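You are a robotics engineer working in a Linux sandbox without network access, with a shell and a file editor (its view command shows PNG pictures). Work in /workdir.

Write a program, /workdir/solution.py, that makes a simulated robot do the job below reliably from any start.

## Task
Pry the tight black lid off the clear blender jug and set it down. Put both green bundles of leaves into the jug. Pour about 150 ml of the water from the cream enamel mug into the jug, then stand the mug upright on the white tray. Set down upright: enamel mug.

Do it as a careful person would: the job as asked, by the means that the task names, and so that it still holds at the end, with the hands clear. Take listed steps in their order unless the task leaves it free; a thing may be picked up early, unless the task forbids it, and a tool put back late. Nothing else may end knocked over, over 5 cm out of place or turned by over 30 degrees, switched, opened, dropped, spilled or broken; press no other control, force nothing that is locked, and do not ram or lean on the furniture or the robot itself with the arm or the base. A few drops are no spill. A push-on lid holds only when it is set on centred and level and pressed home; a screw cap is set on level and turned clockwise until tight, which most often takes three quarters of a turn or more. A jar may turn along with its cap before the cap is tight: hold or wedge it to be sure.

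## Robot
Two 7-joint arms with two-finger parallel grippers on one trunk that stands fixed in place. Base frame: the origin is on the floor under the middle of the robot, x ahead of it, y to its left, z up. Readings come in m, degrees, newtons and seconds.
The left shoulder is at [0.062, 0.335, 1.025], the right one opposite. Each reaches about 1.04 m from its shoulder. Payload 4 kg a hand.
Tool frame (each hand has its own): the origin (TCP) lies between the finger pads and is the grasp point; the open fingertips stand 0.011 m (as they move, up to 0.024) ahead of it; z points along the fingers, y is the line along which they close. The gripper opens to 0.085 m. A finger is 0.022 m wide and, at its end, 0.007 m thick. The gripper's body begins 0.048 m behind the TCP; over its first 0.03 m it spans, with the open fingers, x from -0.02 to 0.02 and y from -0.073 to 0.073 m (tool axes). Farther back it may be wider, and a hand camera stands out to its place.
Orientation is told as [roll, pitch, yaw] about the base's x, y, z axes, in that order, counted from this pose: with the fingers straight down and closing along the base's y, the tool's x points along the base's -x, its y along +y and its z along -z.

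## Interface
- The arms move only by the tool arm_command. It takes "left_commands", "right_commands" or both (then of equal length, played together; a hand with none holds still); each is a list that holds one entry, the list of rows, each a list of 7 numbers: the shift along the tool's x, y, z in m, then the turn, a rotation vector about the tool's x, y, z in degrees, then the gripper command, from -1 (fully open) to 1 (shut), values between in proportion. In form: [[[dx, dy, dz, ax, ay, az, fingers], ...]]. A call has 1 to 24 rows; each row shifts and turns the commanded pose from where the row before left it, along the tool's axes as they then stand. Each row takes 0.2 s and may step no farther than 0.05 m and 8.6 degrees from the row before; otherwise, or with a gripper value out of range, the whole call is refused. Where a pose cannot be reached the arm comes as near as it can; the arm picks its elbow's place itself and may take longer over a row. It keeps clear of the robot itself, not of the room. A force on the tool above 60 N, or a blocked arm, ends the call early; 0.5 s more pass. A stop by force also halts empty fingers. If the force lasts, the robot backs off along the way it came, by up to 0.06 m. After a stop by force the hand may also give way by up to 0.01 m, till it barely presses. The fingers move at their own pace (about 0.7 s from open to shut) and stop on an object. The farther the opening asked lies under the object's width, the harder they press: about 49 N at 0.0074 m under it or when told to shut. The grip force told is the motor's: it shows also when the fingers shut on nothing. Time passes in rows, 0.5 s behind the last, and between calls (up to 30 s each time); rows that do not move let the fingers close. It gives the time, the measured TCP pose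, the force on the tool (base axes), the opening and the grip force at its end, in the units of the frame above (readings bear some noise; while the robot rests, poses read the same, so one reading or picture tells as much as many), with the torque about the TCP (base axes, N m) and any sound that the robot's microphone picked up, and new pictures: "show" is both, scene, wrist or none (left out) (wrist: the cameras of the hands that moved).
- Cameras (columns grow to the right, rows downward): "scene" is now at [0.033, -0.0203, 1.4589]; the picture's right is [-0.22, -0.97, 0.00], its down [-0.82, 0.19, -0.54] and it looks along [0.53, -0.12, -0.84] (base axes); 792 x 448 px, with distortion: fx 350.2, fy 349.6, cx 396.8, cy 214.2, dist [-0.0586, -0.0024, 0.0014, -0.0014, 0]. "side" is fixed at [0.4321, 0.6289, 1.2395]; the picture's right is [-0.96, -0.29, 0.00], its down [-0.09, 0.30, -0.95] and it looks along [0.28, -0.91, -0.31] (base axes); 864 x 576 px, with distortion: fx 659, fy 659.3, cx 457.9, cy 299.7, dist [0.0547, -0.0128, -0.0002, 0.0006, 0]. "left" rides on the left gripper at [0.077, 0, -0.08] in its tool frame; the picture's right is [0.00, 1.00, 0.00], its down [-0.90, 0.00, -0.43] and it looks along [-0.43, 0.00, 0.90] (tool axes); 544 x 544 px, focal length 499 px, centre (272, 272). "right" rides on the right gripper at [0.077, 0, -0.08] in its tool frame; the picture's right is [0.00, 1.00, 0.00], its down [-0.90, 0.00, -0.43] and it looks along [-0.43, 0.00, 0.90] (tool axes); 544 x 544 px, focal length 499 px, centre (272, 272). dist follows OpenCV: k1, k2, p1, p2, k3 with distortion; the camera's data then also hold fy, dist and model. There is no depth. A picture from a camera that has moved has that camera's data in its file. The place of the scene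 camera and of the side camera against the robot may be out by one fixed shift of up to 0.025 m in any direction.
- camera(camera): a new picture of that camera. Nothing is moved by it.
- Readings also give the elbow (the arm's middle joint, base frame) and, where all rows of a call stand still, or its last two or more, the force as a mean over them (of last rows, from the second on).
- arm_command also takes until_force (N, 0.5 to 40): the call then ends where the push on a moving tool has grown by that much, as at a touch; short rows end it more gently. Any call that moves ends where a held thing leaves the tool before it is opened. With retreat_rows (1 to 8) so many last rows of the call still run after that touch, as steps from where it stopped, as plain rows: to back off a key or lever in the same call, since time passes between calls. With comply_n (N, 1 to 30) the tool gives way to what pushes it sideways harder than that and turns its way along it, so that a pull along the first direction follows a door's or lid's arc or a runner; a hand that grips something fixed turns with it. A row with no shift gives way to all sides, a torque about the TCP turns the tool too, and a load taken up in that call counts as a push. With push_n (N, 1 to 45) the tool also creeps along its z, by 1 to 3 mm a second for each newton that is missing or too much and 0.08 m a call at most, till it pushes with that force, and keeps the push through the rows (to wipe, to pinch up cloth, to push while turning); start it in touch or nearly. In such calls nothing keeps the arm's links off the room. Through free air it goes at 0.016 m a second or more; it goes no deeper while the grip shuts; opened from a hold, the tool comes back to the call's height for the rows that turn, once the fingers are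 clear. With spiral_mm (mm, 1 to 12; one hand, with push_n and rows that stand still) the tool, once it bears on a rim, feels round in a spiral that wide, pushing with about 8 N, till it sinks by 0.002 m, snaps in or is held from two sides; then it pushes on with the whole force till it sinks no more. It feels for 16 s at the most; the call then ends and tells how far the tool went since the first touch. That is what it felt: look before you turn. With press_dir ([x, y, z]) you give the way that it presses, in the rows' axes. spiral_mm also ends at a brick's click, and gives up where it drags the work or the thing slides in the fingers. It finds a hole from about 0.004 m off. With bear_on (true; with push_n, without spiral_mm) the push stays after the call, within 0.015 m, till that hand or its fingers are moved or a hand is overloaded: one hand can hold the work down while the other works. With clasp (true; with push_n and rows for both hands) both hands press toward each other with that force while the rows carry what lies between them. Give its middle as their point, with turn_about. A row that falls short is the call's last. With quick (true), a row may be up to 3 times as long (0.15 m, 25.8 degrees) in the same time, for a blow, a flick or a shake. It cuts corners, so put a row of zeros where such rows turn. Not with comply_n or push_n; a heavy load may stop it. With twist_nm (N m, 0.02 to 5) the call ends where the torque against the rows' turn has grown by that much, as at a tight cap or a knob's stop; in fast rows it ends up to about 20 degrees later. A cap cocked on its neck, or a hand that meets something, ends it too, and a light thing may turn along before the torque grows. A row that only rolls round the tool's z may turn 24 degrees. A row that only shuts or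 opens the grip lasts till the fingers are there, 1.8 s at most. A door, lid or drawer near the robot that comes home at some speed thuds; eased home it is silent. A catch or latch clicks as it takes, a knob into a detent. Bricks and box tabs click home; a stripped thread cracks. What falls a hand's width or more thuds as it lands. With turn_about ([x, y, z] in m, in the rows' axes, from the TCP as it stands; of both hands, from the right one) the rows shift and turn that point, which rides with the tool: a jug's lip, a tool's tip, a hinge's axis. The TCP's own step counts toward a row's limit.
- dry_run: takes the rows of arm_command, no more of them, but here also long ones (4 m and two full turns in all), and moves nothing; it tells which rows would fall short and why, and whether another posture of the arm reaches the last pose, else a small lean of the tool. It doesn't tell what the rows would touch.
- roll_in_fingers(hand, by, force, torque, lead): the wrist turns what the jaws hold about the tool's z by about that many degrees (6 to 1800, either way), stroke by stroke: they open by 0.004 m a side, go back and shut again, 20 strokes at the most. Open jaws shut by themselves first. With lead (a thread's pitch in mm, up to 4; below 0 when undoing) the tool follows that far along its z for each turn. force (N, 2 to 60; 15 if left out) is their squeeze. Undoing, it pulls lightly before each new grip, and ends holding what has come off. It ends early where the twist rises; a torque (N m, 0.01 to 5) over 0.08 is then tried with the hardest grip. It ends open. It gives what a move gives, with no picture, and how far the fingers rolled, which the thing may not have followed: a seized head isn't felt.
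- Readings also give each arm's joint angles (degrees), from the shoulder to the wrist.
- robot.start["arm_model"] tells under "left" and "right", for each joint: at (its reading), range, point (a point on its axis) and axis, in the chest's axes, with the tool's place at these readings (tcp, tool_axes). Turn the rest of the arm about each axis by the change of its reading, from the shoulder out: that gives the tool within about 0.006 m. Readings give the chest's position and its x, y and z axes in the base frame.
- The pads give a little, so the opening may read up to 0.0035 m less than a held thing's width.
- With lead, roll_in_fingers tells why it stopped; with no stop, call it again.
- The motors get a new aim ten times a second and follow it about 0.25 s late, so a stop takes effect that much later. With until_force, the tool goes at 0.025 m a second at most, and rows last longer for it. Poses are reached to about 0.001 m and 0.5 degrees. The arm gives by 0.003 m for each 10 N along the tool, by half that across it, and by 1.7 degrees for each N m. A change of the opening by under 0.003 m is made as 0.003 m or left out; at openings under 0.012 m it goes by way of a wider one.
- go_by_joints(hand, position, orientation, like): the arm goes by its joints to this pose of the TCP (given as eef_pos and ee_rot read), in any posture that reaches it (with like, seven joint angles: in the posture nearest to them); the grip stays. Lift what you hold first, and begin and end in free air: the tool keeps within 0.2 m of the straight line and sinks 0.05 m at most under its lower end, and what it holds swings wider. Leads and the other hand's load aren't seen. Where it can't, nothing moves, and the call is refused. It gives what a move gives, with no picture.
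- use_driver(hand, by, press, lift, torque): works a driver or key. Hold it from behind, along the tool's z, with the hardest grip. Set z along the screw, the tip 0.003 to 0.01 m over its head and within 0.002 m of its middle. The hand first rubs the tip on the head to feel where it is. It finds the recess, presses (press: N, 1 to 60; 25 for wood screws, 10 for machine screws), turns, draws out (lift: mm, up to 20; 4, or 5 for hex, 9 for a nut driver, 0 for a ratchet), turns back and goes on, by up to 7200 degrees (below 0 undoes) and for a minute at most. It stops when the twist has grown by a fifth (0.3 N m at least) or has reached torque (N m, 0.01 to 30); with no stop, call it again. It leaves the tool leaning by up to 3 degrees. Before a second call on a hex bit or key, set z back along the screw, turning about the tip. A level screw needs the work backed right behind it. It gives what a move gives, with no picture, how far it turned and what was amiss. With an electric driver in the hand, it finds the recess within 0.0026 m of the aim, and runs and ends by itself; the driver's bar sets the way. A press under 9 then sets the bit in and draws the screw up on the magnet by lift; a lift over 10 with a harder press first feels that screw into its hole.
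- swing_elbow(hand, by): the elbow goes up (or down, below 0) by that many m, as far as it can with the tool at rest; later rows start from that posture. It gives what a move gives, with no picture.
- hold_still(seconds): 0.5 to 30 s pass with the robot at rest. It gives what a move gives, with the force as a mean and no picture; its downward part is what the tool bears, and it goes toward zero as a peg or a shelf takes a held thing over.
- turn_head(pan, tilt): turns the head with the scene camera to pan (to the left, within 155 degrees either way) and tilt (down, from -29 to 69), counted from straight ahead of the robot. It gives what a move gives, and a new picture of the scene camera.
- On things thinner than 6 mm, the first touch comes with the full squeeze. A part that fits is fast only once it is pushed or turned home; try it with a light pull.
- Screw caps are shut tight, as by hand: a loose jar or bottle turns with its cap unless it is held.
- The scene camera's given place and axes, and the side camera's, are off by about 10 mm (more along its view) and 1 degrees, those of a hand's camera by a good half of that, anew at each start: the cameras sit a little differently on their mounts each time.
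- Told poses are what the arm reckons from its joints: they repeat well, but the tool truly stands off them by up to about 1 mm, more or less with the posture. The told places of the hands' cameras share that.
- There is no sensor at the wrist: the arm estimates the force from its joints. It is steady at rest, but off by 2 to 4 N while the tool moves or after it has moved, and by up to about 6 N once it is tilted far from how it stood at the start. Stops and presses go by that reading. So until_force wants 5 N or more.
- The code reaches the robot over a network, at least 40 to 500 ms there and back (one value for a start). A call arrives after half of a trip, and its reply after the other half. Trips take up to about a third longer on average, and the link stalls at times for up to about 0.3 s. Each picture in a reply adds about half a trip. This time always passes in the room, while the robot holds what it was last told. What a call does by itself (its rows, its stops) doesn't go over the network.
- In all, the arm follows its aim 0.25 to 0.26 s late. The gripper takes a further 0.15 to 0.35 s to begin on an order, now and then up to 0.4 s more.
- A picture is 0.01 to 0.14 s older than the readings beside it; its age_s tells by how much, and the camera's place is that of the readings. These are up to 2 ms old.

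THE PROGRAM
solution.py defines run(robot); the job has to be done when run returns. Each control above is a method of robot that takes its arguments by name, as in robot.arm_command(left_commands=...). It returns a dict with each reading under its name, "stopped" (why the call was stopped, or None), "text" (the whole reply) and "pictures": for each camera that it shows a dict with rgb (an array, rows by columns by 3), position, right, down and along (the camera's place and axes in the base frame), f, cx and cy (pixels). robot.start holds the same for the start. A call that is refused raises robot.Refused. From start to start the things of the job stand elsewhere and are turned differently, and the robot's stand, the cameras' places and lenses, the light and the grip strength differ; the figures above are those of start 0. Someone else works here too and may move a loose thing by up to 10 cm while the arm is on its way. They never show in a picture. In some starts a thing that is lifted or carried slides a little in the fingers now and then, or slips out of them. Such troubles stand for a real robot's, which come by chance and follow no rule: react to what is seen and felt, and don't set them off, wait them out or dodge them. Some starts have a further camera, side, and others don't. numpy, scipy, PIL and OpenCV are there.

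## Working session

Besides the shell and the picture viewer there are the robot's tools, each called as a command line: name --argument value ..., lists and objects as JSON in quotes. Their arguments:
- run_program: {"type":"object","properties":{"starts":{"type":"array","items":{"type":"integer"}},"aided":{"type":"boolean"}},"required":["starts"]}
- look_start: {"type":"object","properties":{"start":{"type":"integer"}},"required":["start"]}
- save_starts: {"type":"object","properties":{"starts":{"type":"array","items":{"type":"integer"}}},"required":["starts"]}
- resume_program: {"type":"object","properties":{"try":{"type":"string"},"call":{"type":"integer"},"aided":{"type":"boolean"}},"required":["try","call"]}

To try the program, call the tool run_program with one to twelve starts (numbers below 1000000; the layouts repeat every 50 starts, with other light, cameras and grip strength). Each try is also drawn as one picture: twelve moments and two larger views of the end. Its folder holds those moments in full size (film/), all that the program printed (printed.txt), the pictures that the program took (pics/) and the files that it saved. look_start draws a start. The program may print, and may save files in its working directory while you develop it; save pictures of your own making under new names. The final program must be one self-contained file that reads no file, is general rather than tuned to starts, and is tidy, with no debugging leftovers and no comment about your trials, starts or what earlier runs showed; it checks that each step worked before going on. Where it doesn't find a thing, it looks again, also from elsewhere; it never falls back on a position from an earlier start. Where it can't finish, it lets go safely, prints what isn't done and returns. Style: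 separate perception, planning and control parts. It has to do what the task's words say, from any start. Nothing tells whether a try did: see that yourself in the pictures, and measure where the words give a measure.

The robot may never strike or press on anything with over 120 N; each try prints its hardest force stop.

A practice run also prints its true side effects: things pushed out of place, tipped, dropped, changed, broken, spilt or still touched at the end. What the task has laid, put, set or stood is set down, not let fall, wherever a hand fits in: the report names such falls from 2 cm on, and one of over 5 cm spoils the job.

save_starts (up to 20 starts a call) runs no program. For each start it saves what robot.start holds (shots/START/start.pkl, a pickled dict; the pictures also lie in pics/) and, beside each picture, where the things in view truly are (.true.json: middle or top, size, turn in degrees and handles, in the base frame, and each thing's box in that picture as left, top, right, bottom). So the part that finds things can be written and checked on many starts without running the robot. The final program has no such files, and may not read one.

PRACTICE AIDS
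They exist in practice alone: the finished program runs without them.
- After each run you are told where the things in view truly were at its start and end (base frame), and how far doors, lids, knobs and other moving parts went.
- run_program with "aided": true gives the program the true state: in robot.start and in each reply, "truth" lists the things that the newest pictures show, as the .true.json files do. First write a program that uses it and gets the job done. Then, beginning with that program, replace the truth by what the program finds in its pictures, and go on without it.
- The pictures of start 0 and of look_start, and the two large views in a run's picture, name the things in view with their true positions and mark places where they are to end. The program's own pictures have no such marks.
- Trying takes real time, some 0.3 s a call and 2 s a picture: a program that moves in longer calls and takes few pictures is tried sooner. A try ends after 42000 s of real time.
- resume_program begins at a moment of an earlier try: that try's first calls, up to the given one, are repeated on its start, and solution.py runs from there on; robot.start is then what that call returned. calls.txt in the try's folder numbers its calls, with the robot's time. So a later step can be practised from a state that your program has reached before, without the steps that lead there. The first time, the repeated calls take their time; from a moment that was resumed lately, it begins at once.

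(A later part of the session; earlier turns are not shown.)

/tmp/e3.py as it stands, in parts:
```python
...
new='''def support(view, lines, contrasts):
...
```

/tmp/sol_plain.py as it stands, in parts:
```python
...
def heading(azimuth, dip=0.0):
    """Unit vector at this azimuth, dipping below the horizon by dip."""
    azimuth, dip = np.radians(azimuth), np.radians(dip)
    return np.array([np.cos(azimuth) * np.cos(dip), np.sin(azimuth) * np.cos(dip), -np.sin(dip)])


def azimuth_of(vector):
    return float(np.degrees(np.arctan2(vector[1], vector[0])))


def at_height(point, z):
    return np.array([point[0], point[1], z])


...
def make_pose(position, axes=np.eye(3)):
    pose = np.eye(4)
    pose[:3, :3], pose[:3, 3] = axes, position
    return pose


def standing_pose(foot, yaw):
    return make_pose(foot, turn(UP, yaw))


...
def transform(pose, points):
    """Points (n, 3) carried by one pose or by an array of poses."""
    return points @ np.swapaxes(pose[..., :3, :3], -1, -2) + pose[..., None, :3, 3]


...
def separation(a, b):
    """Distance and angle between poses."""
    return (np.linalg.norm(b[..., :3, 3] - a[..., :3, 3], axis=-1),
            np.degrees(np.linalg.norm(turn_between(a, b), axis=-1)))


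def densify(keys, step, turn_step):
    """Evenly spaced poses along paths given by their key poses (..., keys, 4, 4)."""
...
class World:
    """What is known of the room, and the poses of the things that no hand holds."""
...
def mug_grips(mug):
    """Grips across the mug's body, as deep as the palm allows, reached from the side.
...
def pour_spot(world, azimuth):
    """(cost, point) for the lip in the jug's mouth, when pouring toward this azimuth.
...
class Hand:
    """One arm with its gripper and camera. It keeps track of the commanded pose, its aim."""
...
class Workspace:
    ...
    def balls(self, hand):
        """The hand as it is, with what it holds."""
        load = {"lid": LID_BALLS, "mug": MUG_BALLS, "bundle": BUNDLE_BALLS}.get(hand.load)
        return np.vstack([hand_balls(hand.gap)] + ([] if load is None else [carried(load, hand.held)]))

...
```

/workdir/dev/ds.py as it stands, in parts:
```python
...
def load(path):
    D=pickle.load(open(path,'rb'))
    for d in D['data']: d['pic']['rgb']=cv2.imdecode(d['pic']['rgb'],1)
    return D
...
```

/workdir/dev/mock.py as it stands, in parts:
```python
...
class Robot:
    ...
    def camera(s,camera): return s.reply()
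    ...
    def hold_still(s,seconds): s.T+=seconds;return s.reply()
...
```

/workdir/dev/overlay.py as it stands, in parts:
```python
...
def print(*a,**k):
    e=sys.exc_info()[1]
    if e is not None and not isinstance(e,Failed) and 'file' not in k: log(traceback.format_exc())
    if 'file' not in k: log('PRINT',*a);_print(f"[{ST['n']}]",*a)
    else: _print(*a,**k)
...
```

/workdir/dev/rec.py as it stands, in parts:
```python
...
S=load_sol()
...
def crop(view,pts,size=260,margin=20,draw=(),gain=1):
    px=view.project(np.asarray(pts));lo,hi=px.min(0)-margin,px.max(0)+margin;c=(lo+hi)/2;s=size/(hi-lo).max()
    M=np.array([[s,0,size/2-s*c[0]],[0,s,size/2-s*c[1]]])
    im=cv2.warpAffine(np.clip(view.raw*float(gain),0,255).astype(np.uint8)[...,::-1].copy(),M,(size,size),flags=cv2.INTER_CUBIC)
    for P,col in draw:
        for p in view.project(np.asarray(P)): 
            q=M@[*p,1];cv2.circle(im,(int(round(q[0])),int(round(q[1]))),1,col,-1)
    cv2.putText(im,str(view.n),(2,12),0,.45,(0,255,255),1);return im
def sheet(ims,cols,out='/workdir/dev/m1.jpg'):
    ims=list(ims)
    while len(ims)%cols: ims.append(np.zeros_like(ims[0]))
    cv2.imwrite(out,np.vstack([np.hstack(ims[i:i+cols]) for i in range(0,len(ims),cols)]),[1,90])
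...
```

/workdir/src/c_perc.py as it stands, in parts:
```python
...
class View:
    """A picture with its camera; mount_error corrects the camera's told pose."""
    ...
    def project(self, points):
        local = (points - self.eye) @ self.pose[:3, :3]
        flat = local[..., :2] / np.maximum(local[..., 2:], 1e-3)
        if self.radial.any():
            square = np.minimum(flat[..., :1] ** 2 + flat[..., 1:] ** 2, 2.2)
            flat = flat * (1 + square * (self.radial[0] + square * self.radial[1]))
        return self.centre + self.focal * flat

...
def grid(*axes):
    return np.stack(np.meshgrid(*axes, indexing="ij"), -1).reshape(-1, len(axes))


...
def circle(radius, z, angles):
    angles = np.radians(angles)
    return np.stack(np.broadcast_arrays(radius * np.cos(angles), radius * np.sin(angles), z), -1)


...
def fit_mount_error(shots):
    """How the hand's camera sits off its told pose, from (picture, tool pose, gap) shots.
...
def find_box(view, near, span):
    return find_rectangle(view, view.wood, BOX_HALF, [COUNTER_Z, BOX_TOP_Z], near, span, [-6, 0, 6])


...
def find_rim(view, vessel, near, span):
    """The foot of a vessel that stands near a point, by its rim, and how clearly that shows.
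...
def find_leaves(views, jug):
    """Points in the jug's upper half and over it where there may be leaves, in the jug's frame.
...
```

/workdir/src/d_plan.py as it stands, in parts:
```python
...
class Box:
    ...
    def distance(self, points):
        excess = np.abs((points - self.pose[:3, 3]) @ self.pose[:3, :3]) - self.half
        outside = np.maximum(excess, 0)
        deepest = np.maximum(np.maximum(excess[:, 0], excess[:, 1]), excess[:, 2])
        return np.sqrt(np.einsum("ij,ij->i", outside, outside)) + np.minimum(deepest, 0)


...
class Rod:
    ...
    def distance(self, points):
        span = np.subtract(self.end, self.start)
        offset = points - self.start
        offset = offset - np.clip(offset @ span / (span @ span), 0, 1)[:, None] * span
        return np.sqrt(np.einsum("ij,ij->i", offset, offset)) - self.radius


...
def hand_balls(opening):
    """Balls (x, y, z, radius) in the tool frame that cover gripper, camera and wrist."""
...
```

View /workdir/runs/060_start47/film.png

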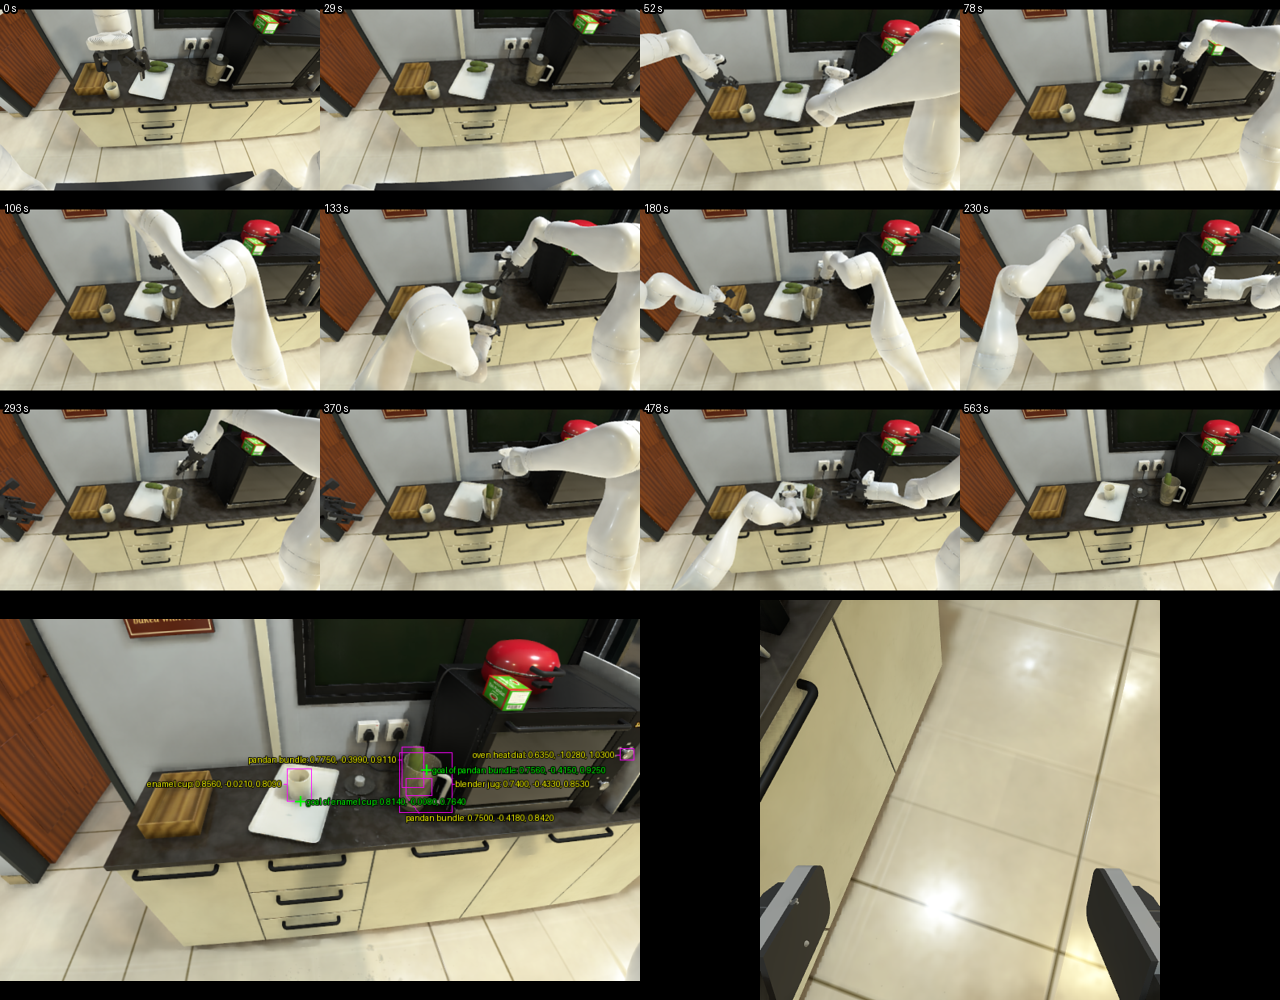

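```bash
cd /workdir; cat > solution.py <<'EOF'
import pickle
def run(robot):
    print("\n".join(l for l in robot.start.get("text").splitlines() if l.startswith("left")))
    for i in range(3):
        for c in ("right","left"):
            try: robot.camera(camera=c)
            except Exception as e: print(c,e)
        robot.hold_still(seconds=0.6)
EOF
```

```text
(no output)
```

resume_program --try "060_start47" --call 171 --aided true

```text
start 47: the program ran to its end; ended at 449 s after 9 calls; force stops 0; side effects: enamel cup tipped; spilled 6 ml or g; blender jug was pushed out of place; enamel cup is still touched; something was spilt; picture: runs/061_start47/film.png
truly, at the start (base frame, m): blender jug middle [0.745, -0.44, 0.853], turned -125.0 degrees; pandan bundle middle [0.944, -0.051, 0.787], turned 71.0 degrees; pandan bundle middle [0.888, -0.03, 0.783], turned 79.0 degrees; enamel cup middle [0.684, 0.255, 0.805], turned 0.0 degrees; draining tray top [0.814, -0.008, 0.764], turned 72.0 degrees
truly, at the end (base frame, m): blender jug middle [0.646, -0.144, 0.853], turned 174.0 degrees; pandan bundle middle [0.695, -0.136, 0.903], turned -172.0 degrees; pandan bundle middle [0.661, -0.147, 0.843], turned 141.0 degrees; enamel cup middle [0.647, -0.187, 1.046], turned -35.0 degrees; draining tray top [0.814, -0.008, 0.764], turned 72.0 degrees; blender rotor middle [0.669, -0.147, 0.783], turned to -0.5 degrees (shut 0.0, open 360.0); pandan tea box middle [0.705, -0.565, 1.197], turned 0.0 degrees; blender lid middle [0.871, -0.246, 0.778], turned 116.0 degrees; draining tray middle [0.814, -0.008, 0.768], turned 72.0 degrees; waffle maker plug middle [1.018, -0.3, 0.901], turned -90.0 degrees; waffle maker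 socket switch middle [1.02, -0.331, 0.926], turned to -7.0 degrees (shut -7.0, open 7.0); waffle maker cord middle [0.948, -0.469, 0.942]
truly, parts that move: oven door turns from 0 (shut) to 88 (open) degrees: 0 at the start, 0 to 0 on the way, 0 at the end; oven heat dial turns from 0 (shut) to 270 (open) degrees: 0 at the start, 0 to 0 on the way, 0 at the end; blender rotor turns from 0 (shut) to 360 (open) degrees: 0 at the start, -0.5 to 0.4 on the way, -0.5 at the end; waffle maker socket switch turns from -7 (shut) to 7 (open) degrees: -7 at the start, -7 to -7 on the way, -7 at the end; sideboard top drawer slides from 0 (shut) to 280 (open) mm: 0 at the start, 0 to 0 on the way, 0 at the end; waffle maker lid turns from 0 (shut) to 95 (open) degrees: -0 at the start, -0 to -0 on the way, -0 at the end; oven socket switch turns from -7 (shut) to 7 (open) degrees: 7 at the start, 7 to 7 on the way, 7 at the end; far sideboard door turns from 0 (shut) to 92 (open) degrees: 0 at the start, 0 to 0 on the way, 0 at the end
left_eef_pos: [0.64, -0.1707, 1.0592]
left_ee_rot: [41.3, 13.5, -145.7]
left_ft_force: [1.9, 0.2, -0.2]
left_ft_torque: [0.39, 0.49, -0.01]
left_finger_gap: 0.074
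left_grip_force: 18.0
left_joint angles: [22.4, 41.6, -37.6, 66.9, -137.7, -38.6, 83.6]
left_elbow: [0.3181, 0.231, 1.342]
left joints allow a turn about the tool's z of: [100.0, -280.0]
```

```bash
cd /workdir; cp dev/final_056.py solution.py; python3 - <<'EOF'
from PIL import Image
import glob
fs=['runs/060_start47/pics/'+n+'.png' for n in ('184_right','210_right','237_right')]+sorted(glob.glob('runs/061_start47/pics/*_right.png'))[:2]+sorted(glob.glob('runs/061_start47/pics/*_left.png'))[:1]
im=Image.new('RGB',(544*3,544*2))
for i,f in enumerate(fs): im.paste(Image.open(f),((i%3)*544,(i//3)*544))
im.save('/tmp/v.png');print(fs)
EOF
```

```text
['runs/060_start47/pics/184_right.png', 'runs/060_start47/pics/210_right.png', 'runs/060_start47/pics/237_right.png', 'runs/061_start47/pics/211_right.png', 'runs/061_start47/pics/214_right.png', 'runs/061_start47/pics/212_left.png']
```

View /tmp/v.png

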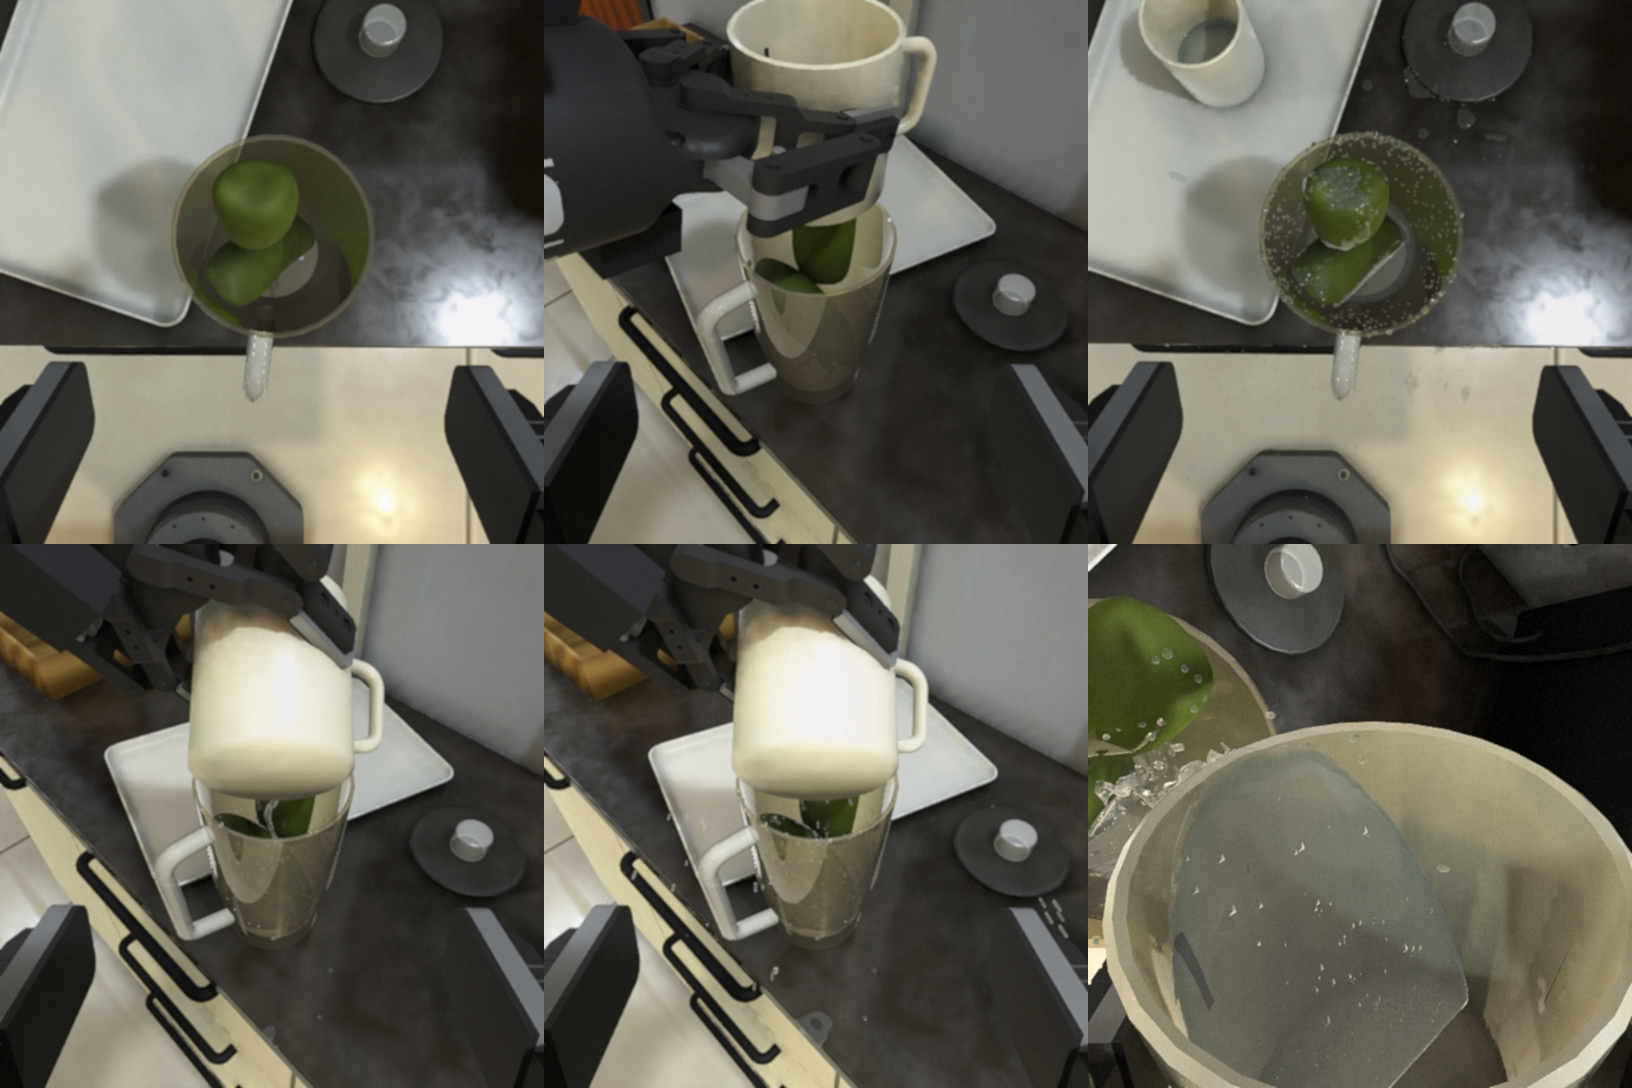

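```bash
cd /workdir; cat dev/rec.py | head -30; cat > /tmp/g.py <<'EOF'
import sys; sys.path.insert(0,'/workdir/dev')
from rec import S
import numpy as np
np.set_printoptions(precision=3,suppress=True)
from scipy.spatial.transform import Rotation as R
T=S.make_pose([0.64,-0.1707,1.0592],R.from_euler('xyz',[41.3,13.5,-145.7],degrees=True).as_matrix()@S.Hand.LEVEL_DOWN)
print(T)
c=np.array([0.647,-0.187,1.046]);print('mug centre in tool',np.linalg.inv(T)@[*c,1])
import json
for f in ('runs/060_start47/pics/209_left.json','runs/060_start47/pics/204_left.json','runs/060_start47/pics/217_left.json'):
    j=json.load(open(f));print({k:j[k] for k in ('position','right','along')})
import glob
for f in sorted(glob.glob('runs/061_start47/pics/*true*'))[:1]:
    for t in json.load(open(f)): print(t)
EOF
python3 /tmp/g.py; ls runs/061_start47/pics | tail; grep -h "reach pour" runs/05[35]*/log.txt | sed -E 's/.*plan c=([0-9.]+).*(pour az.*)/\1 \2/' | head -40
```

```text
import pickle,glob,cv2,numpy as np,sys,importlib.util,warnings
warnings.simplefilter('ignore')
np.set_printoptions(precision=4,suppress=True,linewidth=200)
def load_sol():
    src=''.join(open(f).read() for f in sorted(glob.glob('/workdir/src/[a-z]_*.py')))
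    open('/tmp/sol_plain.py','w').write(src)
    sp=importlib.util.spec_from_file_location('sol_plain','/tmp/sol_plain.py');m=importlib.util.module_from_spec(sp);sys.modules['sol_plain']=m;sp.loader.exec_module(m);return m
S=load_sol()
def unpack(v):
    if isinstance(v,tuple) and len(v)==3 and isinstance(v[0],str) and v[0]=='VIEW':
        p,me=v[2];p=dict(p,rgb=cv2.imdecode(p['rgb'],1));w=S.View(p,me);w.n=v[1];w.raw=p['rgb'];return w
    if isinstance(v,str) and v in('JUG','MUG'): return getattr(S,v)
    if isinstance(v,list): return [unpack(x) for x in v]
    return v
def recs(pat,*names):
    for f in sorted(glob.glob(f'/workdir/runs/{pat}*/rec.pkl')):
        for name,a,r,t in pickle.load(open(f,'rb')):
            if not names or name in names: yield f.split('/')[-2],name,unpack(a),r,t
def crop(view,pts,size=260,margin=20,draw=(),gain=1):
    px=view.project(np.asarray(pts));lo,hi=px.min(0)-margin,px.max(0)+margin;c=(lo+hi)/2;s=size/(hi-lo).max()
    M=np.array([[s,0,size/2-s*c[0]],[0,s,size/2-s*c[1]]])
    im=cv2.warpAffine(np.clip(view.raw*float(gain),0,255).astype(np.uint8)[...,::-1].copy(),M,(size,size),flags=cv2.INTER_CUBIC)
    for P,col in draw:
        for p in view.project(np.asarray(P)): 
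            q=M@[*p,1];cv2.circle(im,(int(round(q[0])),int(round(q[1]))),1,col,-1)
    cv2.putText(im,str(view.n),(2,12),0,.45,(0,255,255),1);return im
def sheet(ims,cols,out='/workdir/dev/m1.jpg'):
    ims=list(ims)
    while len(ims)%cols: ims.append(np.zeros_like(ims[0]))
    cv2.imwrite(out,np.vstack([np.hstack(ims[i:i+cols]) for i in range(0,len(ims),cols)]),[1,90])
[[ 0.803  0.296  0.517  0.64 ]
 [ 0.548 -0.707 -0.446 -0.171]
 [ 0.233  0.642 -0.731  1.059]
 [ 0.     0.     0.     1.   ]]
mug centre in tool [-0.006  0.005  0.021  1.   ]
{'position': [0.5874, -0.1683, 1.1656], 'right': [0.0035, -1.0, -0.0063], 'along': [0.7593, 0.0067, -0.6508]}
{'position': [0.6142, 0.228, 0.9321], 'right': [0.401, -0.9161, -0.0015], 'along': [0.6954, 0.3054, -0.6505]}
{'position': [0.5858, -0.1682, 1.1658], 'right': [0.0011, -1.0, 0.0012], 'along': [0.7602, 0.0001, -0.6497]}
212_left.json
212_left.png
214_right.json
214_right.png
215_left.json
215_left.png
217_right.json
217_right.png
218_left.json
218_left.png
1.88 pour az30 pt[ 0.6499 -0.2747  0.985 ]
2.29 pour az35 pt[ 0.6528 -0.2764  0.975 ]
1.90 pour az45 pt[ 0.6493 -0.2724  0.975 ]
7.22 pour az30 pt[ 0.7277 -0.3735  0.997 ]
2.13 pour az50 pt[ 0.7966 -0.1404  0.989 ]
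2.57 pour az-125 pt[ 0.6429 -0.3325  0.985 ]
3.54 pour az35 pt[ 0.6608 -0.3157  0.975 ]
5.31 pour az30 pt[ 0.6103 -0.2362  1.001 ]
3.20 pour az30 pt[0.8169 0.0377 0.985 ]
1.89 pour az30 pt[ 0.6075 -0.2813  0.985 ]
5.60 pour az-90 pt[ 0.612 -0.286  0.997]
3.11 pour az75 pt[0.8507 0.0766 0.975 ]
3.38 pour az-135 pt[ 0.6222 -0.4627  0.985 ]
2.80 pour az30 pt[ 0.663  -0.3503  0.985 ]
2.72 pour az35 pt[ 0.5966 -0.4742  0.975 ]
2.81 pour az20 pt[ 0.5975 -0.4779  0.975 ]
2.79 pour az30 pt[ 0.645  -0.2879  0.997 ]
1.88 pour az-120 pt[ 0.6588 -0.2221  0.985 ]
2.98 pour az-120 pt[ 0.764  -0.3658  0.985 ]
1.81 pour az45 pt[ 0.6858 -0.2332  0.985 ]
3.03 pour az-120 pt[ 0.5993 -0.2771  0.985 ]
1.89 pour az-120 pt[ 0.6187 -0.2122  0.985 ]
5.44 pour az45 pt[ 0.8235 -0.291   1.015 ]
3.32 pour az90 pt[ 0.596  -0.2286  0.997 ]
2.28 pour az-140 pt[ 0.6702 -0.2961  0.985 ]
1.94 pour az-135 pt[ 0.5931 -0.2395  0.985 ]
1.96 pour az45 pt[ 0.6476 -0.1818  0.985 ]
1.97 pour az45 pt[ 0.6053 -0.2251  0.985 ]
```

```bash
cd /workdir; ls runs/060_start47/pics | grep right.png | tr '\n' ' '; cat > dev/off.py <<'EOF'
# offline views from a run's pics
import sys,json,glob; sys.path.insert(0,'/workdir/dev')
from rec import S,crop,sheet
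import numpy as np
from PIL import Image
def pic(run,name):
    j=json.load(open(f'/workdir/runs/{run}/pics/{name}.json'));j['rgb']=np.array(Image.open(f'/workdir/runs/{run}/pics/{name}.png').convert('RGB'))
    for k in('position','right','down','along'): j[k]=np.array(j[k],float)
    return j
def tool(p):
    d=np.radians(S.CAMERA_DIP);z=np.cos(d)*p['along']-np.sin(d)*p['down'];y=p['right'];A=S.Rotation.from_matrix(np.column_stack([np.cross(y,z),y,z])).as_matrix()
    return S.make_pose(p['position']-A@S.CAMERA_PLACE,A)
def mount(run,side):
    ns=sorted(f.split('/')[-1][:-4] for f in glob.glob(f'/workdir/runs/{run}/pics/*_{side}.png'))[1:4]
    return S.fit_mount_error([(pic(run,n),tool(pic(run,n)),g) for n,g in zip(ns,(.0253,.0603,.0852))])
def view(run,name,me):
    p=pic(run,name);v=S.View(p,me);v.raw=p['rgb'];v.n=name;return v
EOF
cat > /tmp/g.py <<'EOF'
import sys; sys.path.insert(0,'/workdir/dev')
from off import *
run='060_start47';me=mount(run,'right');print(me[:3,3])
vs=[view(run,n,me) for n in('184_right','186_right','190_right')]
foot,c=S.find_rim(vs[0],S.JUG,np.array([.669,-.147,.76]),(.05,.05));print(foot,c)
jug=S.standing_pose(foot,174);L=S.transform(jug,S.find_leaves(vs,jug))
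hi=L[L[:,2]>.949];print(len(L),len(hi),hi.min(0)-foot,hi.max(0)-foot,hi.mean(0)-foot)
rim=foot+S.circle(.0585,.185,np.arange(0,360,10))
sheet([crop(v,np.vstack([rim,rim+.06*S.UP]),size=450,draw=[(hi[::3],(0,0,255)),(rim,(255,0,0))]) for v in vs],3)
w=S.World(jug=jug);w.leaves=S.find_leaves(vs,jug)
for az in range(-180,180,15): c,p=S.pour_spot(w,az);print(az,round(c,2),(p-foot)[:2].round(3))
import pickle;pickle.dump((jug,w.leaves),open('/tmp/j47.pkl','wb'))
EOF
python3 /tmp/g.py
```

```text
000_right.png 005_right.png 007_right.png 010_right.png 026_right.png 029_right.png 043_right.png 049_right.png 066_right.png 078_right.png 082_right.png 101_right.png 108_right.png 112_right.png 135_right.png 147_right.png 150_right.png 157_right.png 166_right.png 184_right.png 186_right.png 190_right.png 210_right.png 220_right.png 237_right.png 242_right.png 258_right.png [ 0.0008  0.0016 -0.0036]
[ 0.6703 -0.1467  0.76  ] 0.7062106132507324
6906 976 [-0.0071 -0.014   0.193 ] [0.0415 0.0341 0.237 ] [0.0158 0.0092 0.2098]
-180 2.5 [-0.011  0.   ]
-165 2.5 [-0.011 -0.003]
-150 2.5 [-0.01  -0.006]
-135 2.5 [-0.008 -0.008]
-120 2.5 [-0.005 -0.01 ]
-105 2.37 [-0.014 -0.008]
-90 1.93 [-0.012 -0.011]
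-75 1.51 [-0.009 -0.014]
-60 1.28 [-0.005 -0.016]
-45 1.36 [-0.001 -0.016]
-30 1.75 [ 0.004 -0.016]
-15 2.4 [ 0.008 -0.014]
0 2.5 [0.011 0.   ]
15 2.5 [0.011 0.003]
30 2.5 [0.01  0.006]
45 2.5 [0.008 0.008]
60 2.5 [0.005 0.01 ]
75 2.37 [-0.009  0.014]
90 1.93 [-0.012  0.011]
105 1.51 [-0.014  0.008]
120 1.28 [-0.016  0.004]
135 1.36 [-0.016 -0.001]
150 1.75 [-0.016 -0.005]
165 2.4 [-0.014 -0.009]
```

View /workdir/dev/m1.jpg

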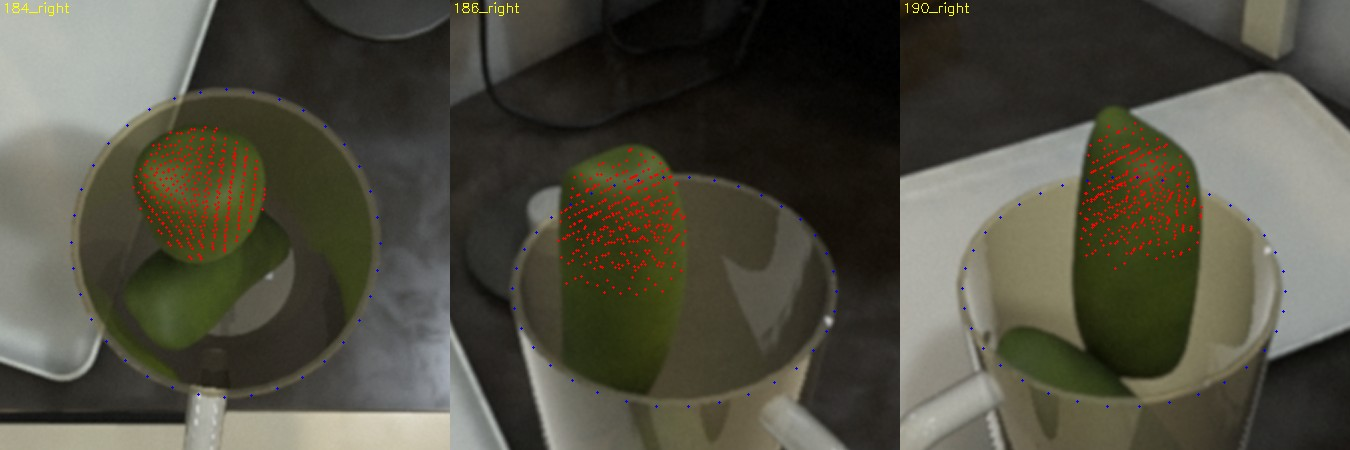

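```bash
cd /workdir; ls runs/060_start43/pics | grep png | tr '\n' ' '; python3 - <<'EOF'
from PIL import Image
fs=['runs/060_start43/pics/'+n+'.png' for n in ('185_left','189_left','209_left','215_left')]
im=Image.new('RGB',(400*4,400))
for i,f in enumerate(fs): im.paste(Image.open(f).resize((400,400)),(i*400,0))
im.save('/tmp/v.png')
EOF
cat > /tmp/g.py <<'EOF'
import sys; sys.path.insert(0,'/workdir/dev')
from off import *
run='060_start43';me=mount(run,'left');print(me[:3,3],S.Rotation.from_matrix(me[:3,:3]).as_rotvec(degrees=True))
near=np.array([.591,.275,.76])-.0145*S.heading(0)
for n in('185_left','189_left','209_left','215_left'):
    v=view(run,n,me);T=tool(pic(run,n));print(n,S.find_rim(v,S.MUG,near,(.05,.05)),T[:3,3],S.azimuth_of(T[:3,2]).__round__(),np.degrees(np.arcsin(-T[2,2])).round())
EOF
python3 /tmp/g.py
```

```text
000_left.png 000_right.png 000_scene.png 000_side.png 005_right.png 007_right.png 010_right.png 016_left.png 018_left.png 020_left.png 021_scene.png 025_right.png 029_right.png 031_left.png 034_left.png 037_left.png 039_left.png 042_right.png 047_right.png 065_right.png 078_right.png 081_right.png 100_right.png 108_right.png 115_right.png 118_left.png 122_left.png 131_right.png 141_right.png 143_right.png 146_left.png 150_left.png 159_right.png 171_right.png 176_right.png 182_right.png 185_left.png 189_left.png 196_right.png 202_right.png 207_right.png 209_left.png 215_left.png 222_left.png 228_left.png 229_right.png 235_left.png 240_right.png 250_left.png 253_right.png 259_right.png 273_right.png [ 0.0031  0.0033 -0.0013] [0.27   0.3599 0.1419]
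185_left (array([0.5767, 0.2753, 0.76  ]), 0.8661291003227234) [0.5604 0.3337 1.0034] -75 63.0
189_left (array([0.5773, 0.275 , 0.76  ]), 0.8001908659934998) [0.5414 0.3581 0.8523] -66 30.0
209_left (array([0.5771, 0.2753, 0.76  ]), 0.8665332198143005) [0.5484 0.328  1.0031] -60 63.0
215_left (array([0.5783, 0.2769, 0.76  ]), 0.7876394391059875) [0.5172 0.2178 0.8393] 46 15.0
```

View /tmp/v.png

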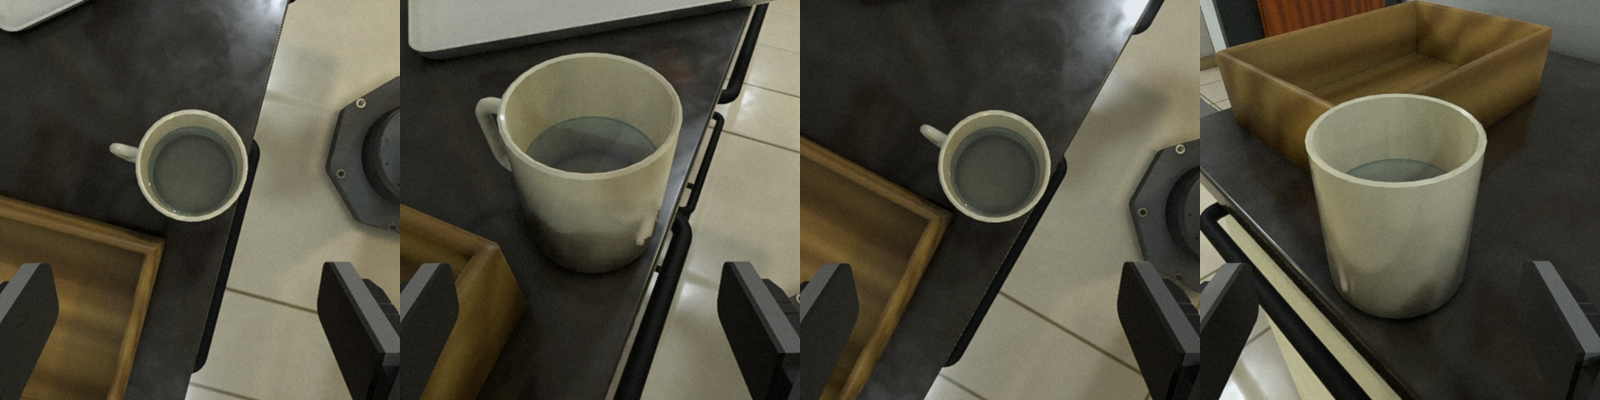

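```bash
cd /workdir; cat > /tmp/g.py <<'EOF'
import sys; sys.path.insert(0,'/workdir/dev')
from off import *
import cv2
run='060_start43';me=mount(run,'left')
sc=view(run,'021_scene',np.eye(4));b,_=S.find_box(sc,(.72,.4),(.15,.3));print(b)
v=view(run,'031_left',me);b,c=S.find_box(v,b,(.06,.06));print(b,c)
B=S.standing_pose(S.at_height(b,.76),b[2])
hx,hy=S.BOX_HALF
pts=np.vstack([S.grid(np.linspace(-hx,hx,60),[-hy,hy],[0,.07]),S.grid([-hx,hx],np.linspace(-hy,hy,40),[0,.07])]);P=S.transform(B,pts)
ims=[]
for n in('031_left','185_left','189_left'):
    v=view(run,n,me);im=np.clip(v.raw*1.5,0,255).astype(np.uint8)[...,::-1].copy()
    for p in v.project(P): 
        if np.abs(p).max()<2000: cv2.circle(im,(int(p[0]),int(p[1])),1,(0,0,255),-1)
    ims.append(im)
sheet(ims,3)
T=tool(pic(run,'189_left'));mug=S.standing_pose(np.array([.5773,.275,.76]),0)
box=S.Box(B,np.array([hx,hy,.07]));balls=S.hand_balls(.085)
for g in S.mug_grips(mug):
    d,a=S.separation(g.keys[0],T)
    if d<.004 and a<3:
        way=S.densify(np.array(g.keys),.005,2)
        for p in way:
            c=S.transform(p,balls[:,:3]);r=box.distance(c)-balls[:,3];print(p[:3,3],round(r.min(),4),balls[r.argmin()])
EOF
python3 /tmp/g.py
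```

```text
[0.757  0.4425 0.7   ]
[0.717  0.4315 0.2   ] 0.4135402739048004
```

View /workdir/dev/m1.jpg

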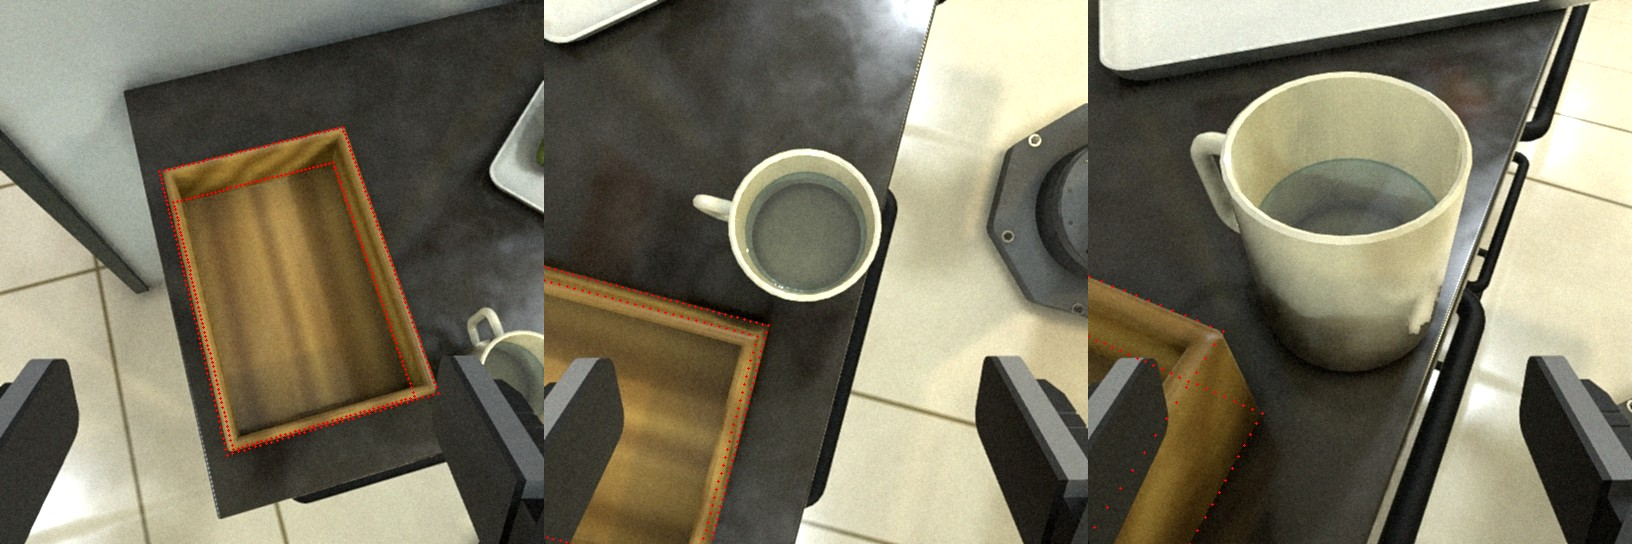

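```bash
cd /workdir; cat > /tmp/g.py <<'EOF'
import sys; sys.path.insert(0,'/workdir/dev')
from off import *
run='060_start43'
B=S.standing_pose(np.array([.717,.4315,.76]),.2);hx,hy=S.BOX_HALF
T=tool(pic(run,'189_left'));print(T);mug=S.standing_pose(np.array([.5767,.2753,.76]),1)
box=S.Box(B,np.array([hx,hy,.07]));balls=S.hand_balls(.085)
g=min(S.mug_grips(mug),key=lambda g:S.separation(g.keys[0],T)[0]+S.separation(g.keys[0],T)[1]/100);print(S.separation(g.keys[0],T))
for step in(.005,.025):
    for p in S.densify(np.array(g.keys),step,8):
        c=S.transform(p,balls[:,:3]);r=box.distance(c)-balls[:,3];print(p[:3,3],round(r.min(),4),balls[r.argmin()])
    print()
EOF
python3 /tmp/g.py
```

```text
[[ 0.1974 -0.9159  0.3495  0.5414]
 [-0.4576 -0.4014 -0.7934  0.3581]
 [ 0.8669 -0.0033 -0.4984  0.8523]
 [ 0.      0.      0.      1.    ]]
(np.float64(0.004950182620726086), np.float64(0.27239853853992263))
[0.5428 0.3533 0.852 ] 0.008 [-0.007  -0.0465  0.007   0.0045]
[0.5446 0.3491 0.8508] 0.0067 [-0.007  -0.0465  0.007   0.0045]
[0.5464 0.345  0.8496] 0.0055 [-0.007  -0.0465  0.007   0.0045]
[0.5482 0.3408 0.8483] 0.0043 [-0.007  -0.0465  0.007   0.0045]
[0.55   0.3366 0.8471] 0.0031 [-0.007  -0.0465  0.007   0.0045]
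[0.5519 0.3324 0.8459] 0.0018 [-0.007  -0.0465  0.007   0.0045]
[0.5537 0.3282 0.8447] 0.0006 [-0.007  -0.0465  0.007   0.0045]
[0.5555 0.3241 0.8435] -0.0005 [-0.007  -0.0465  0.007   0.0045]
[0.5573 0.3199 0.8422] 0.0012 [-0.007  -0.0465  0.007   0.0045]
[0.5591 0.3157 0.841 ] 0.0019 [-0.006  -0.0475 -0.003   0.0055]
[0.561  0.3115 0.8398] 0.0027 [-0.006  -0.0475 -0.003   0.0055]
[0.5628 0.3073 0.8386] 0.0042 [-0.005  -0.05   -0.015   0.0075]
[0.5646 0.3031 0.8373] 0.0037 [-0.005  -0.05   -0.015   0.0075]
[0.5664 0.299  0.8361] 0.0048 [-0.005  -0.05   -0.015   0.0075]
[0.5682 0.2948 0.8349] 0.0039 [-0.004  -0.0545 -0.028   0.0115]
[0.5701 0.2906 0.8337] 0.0035 [-0.004  -0.0545 -0.028   0.0115]
[0.5719 0.2864 0.8325] 0.0043 [-0.004  -0.0545 -0.028   0.0115]
[0.5737 0.2822 0.8312] 0.0049 [-0.005  -0.0635 -0.04    0.012 ]
[0.5755 0.278  0.83  ] 0.0041 [-0.005  -0.0635 -0.04    0.012 ]

[0.5428 0.3533 0.852 ] 0.008 [-0.007  -0.0465  0.007   0.0045]
[0.551  0.3345 0.8465] 0.0024 [-0.007  -0.0465  0.007   0.0045]
[0.5591 0.3157 0.841 ] 0.0019 [-0.006  -0.0475 -0.003   0.0055]
[0.5673 0.2969 0.8355] 0.0045 [-0.004  -0.0545 -0.028   0.0115]
[0.5755 0.278  0.83  ] 0.0041 [-0.005  -0.0635 -0.04    0.012 ]
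```

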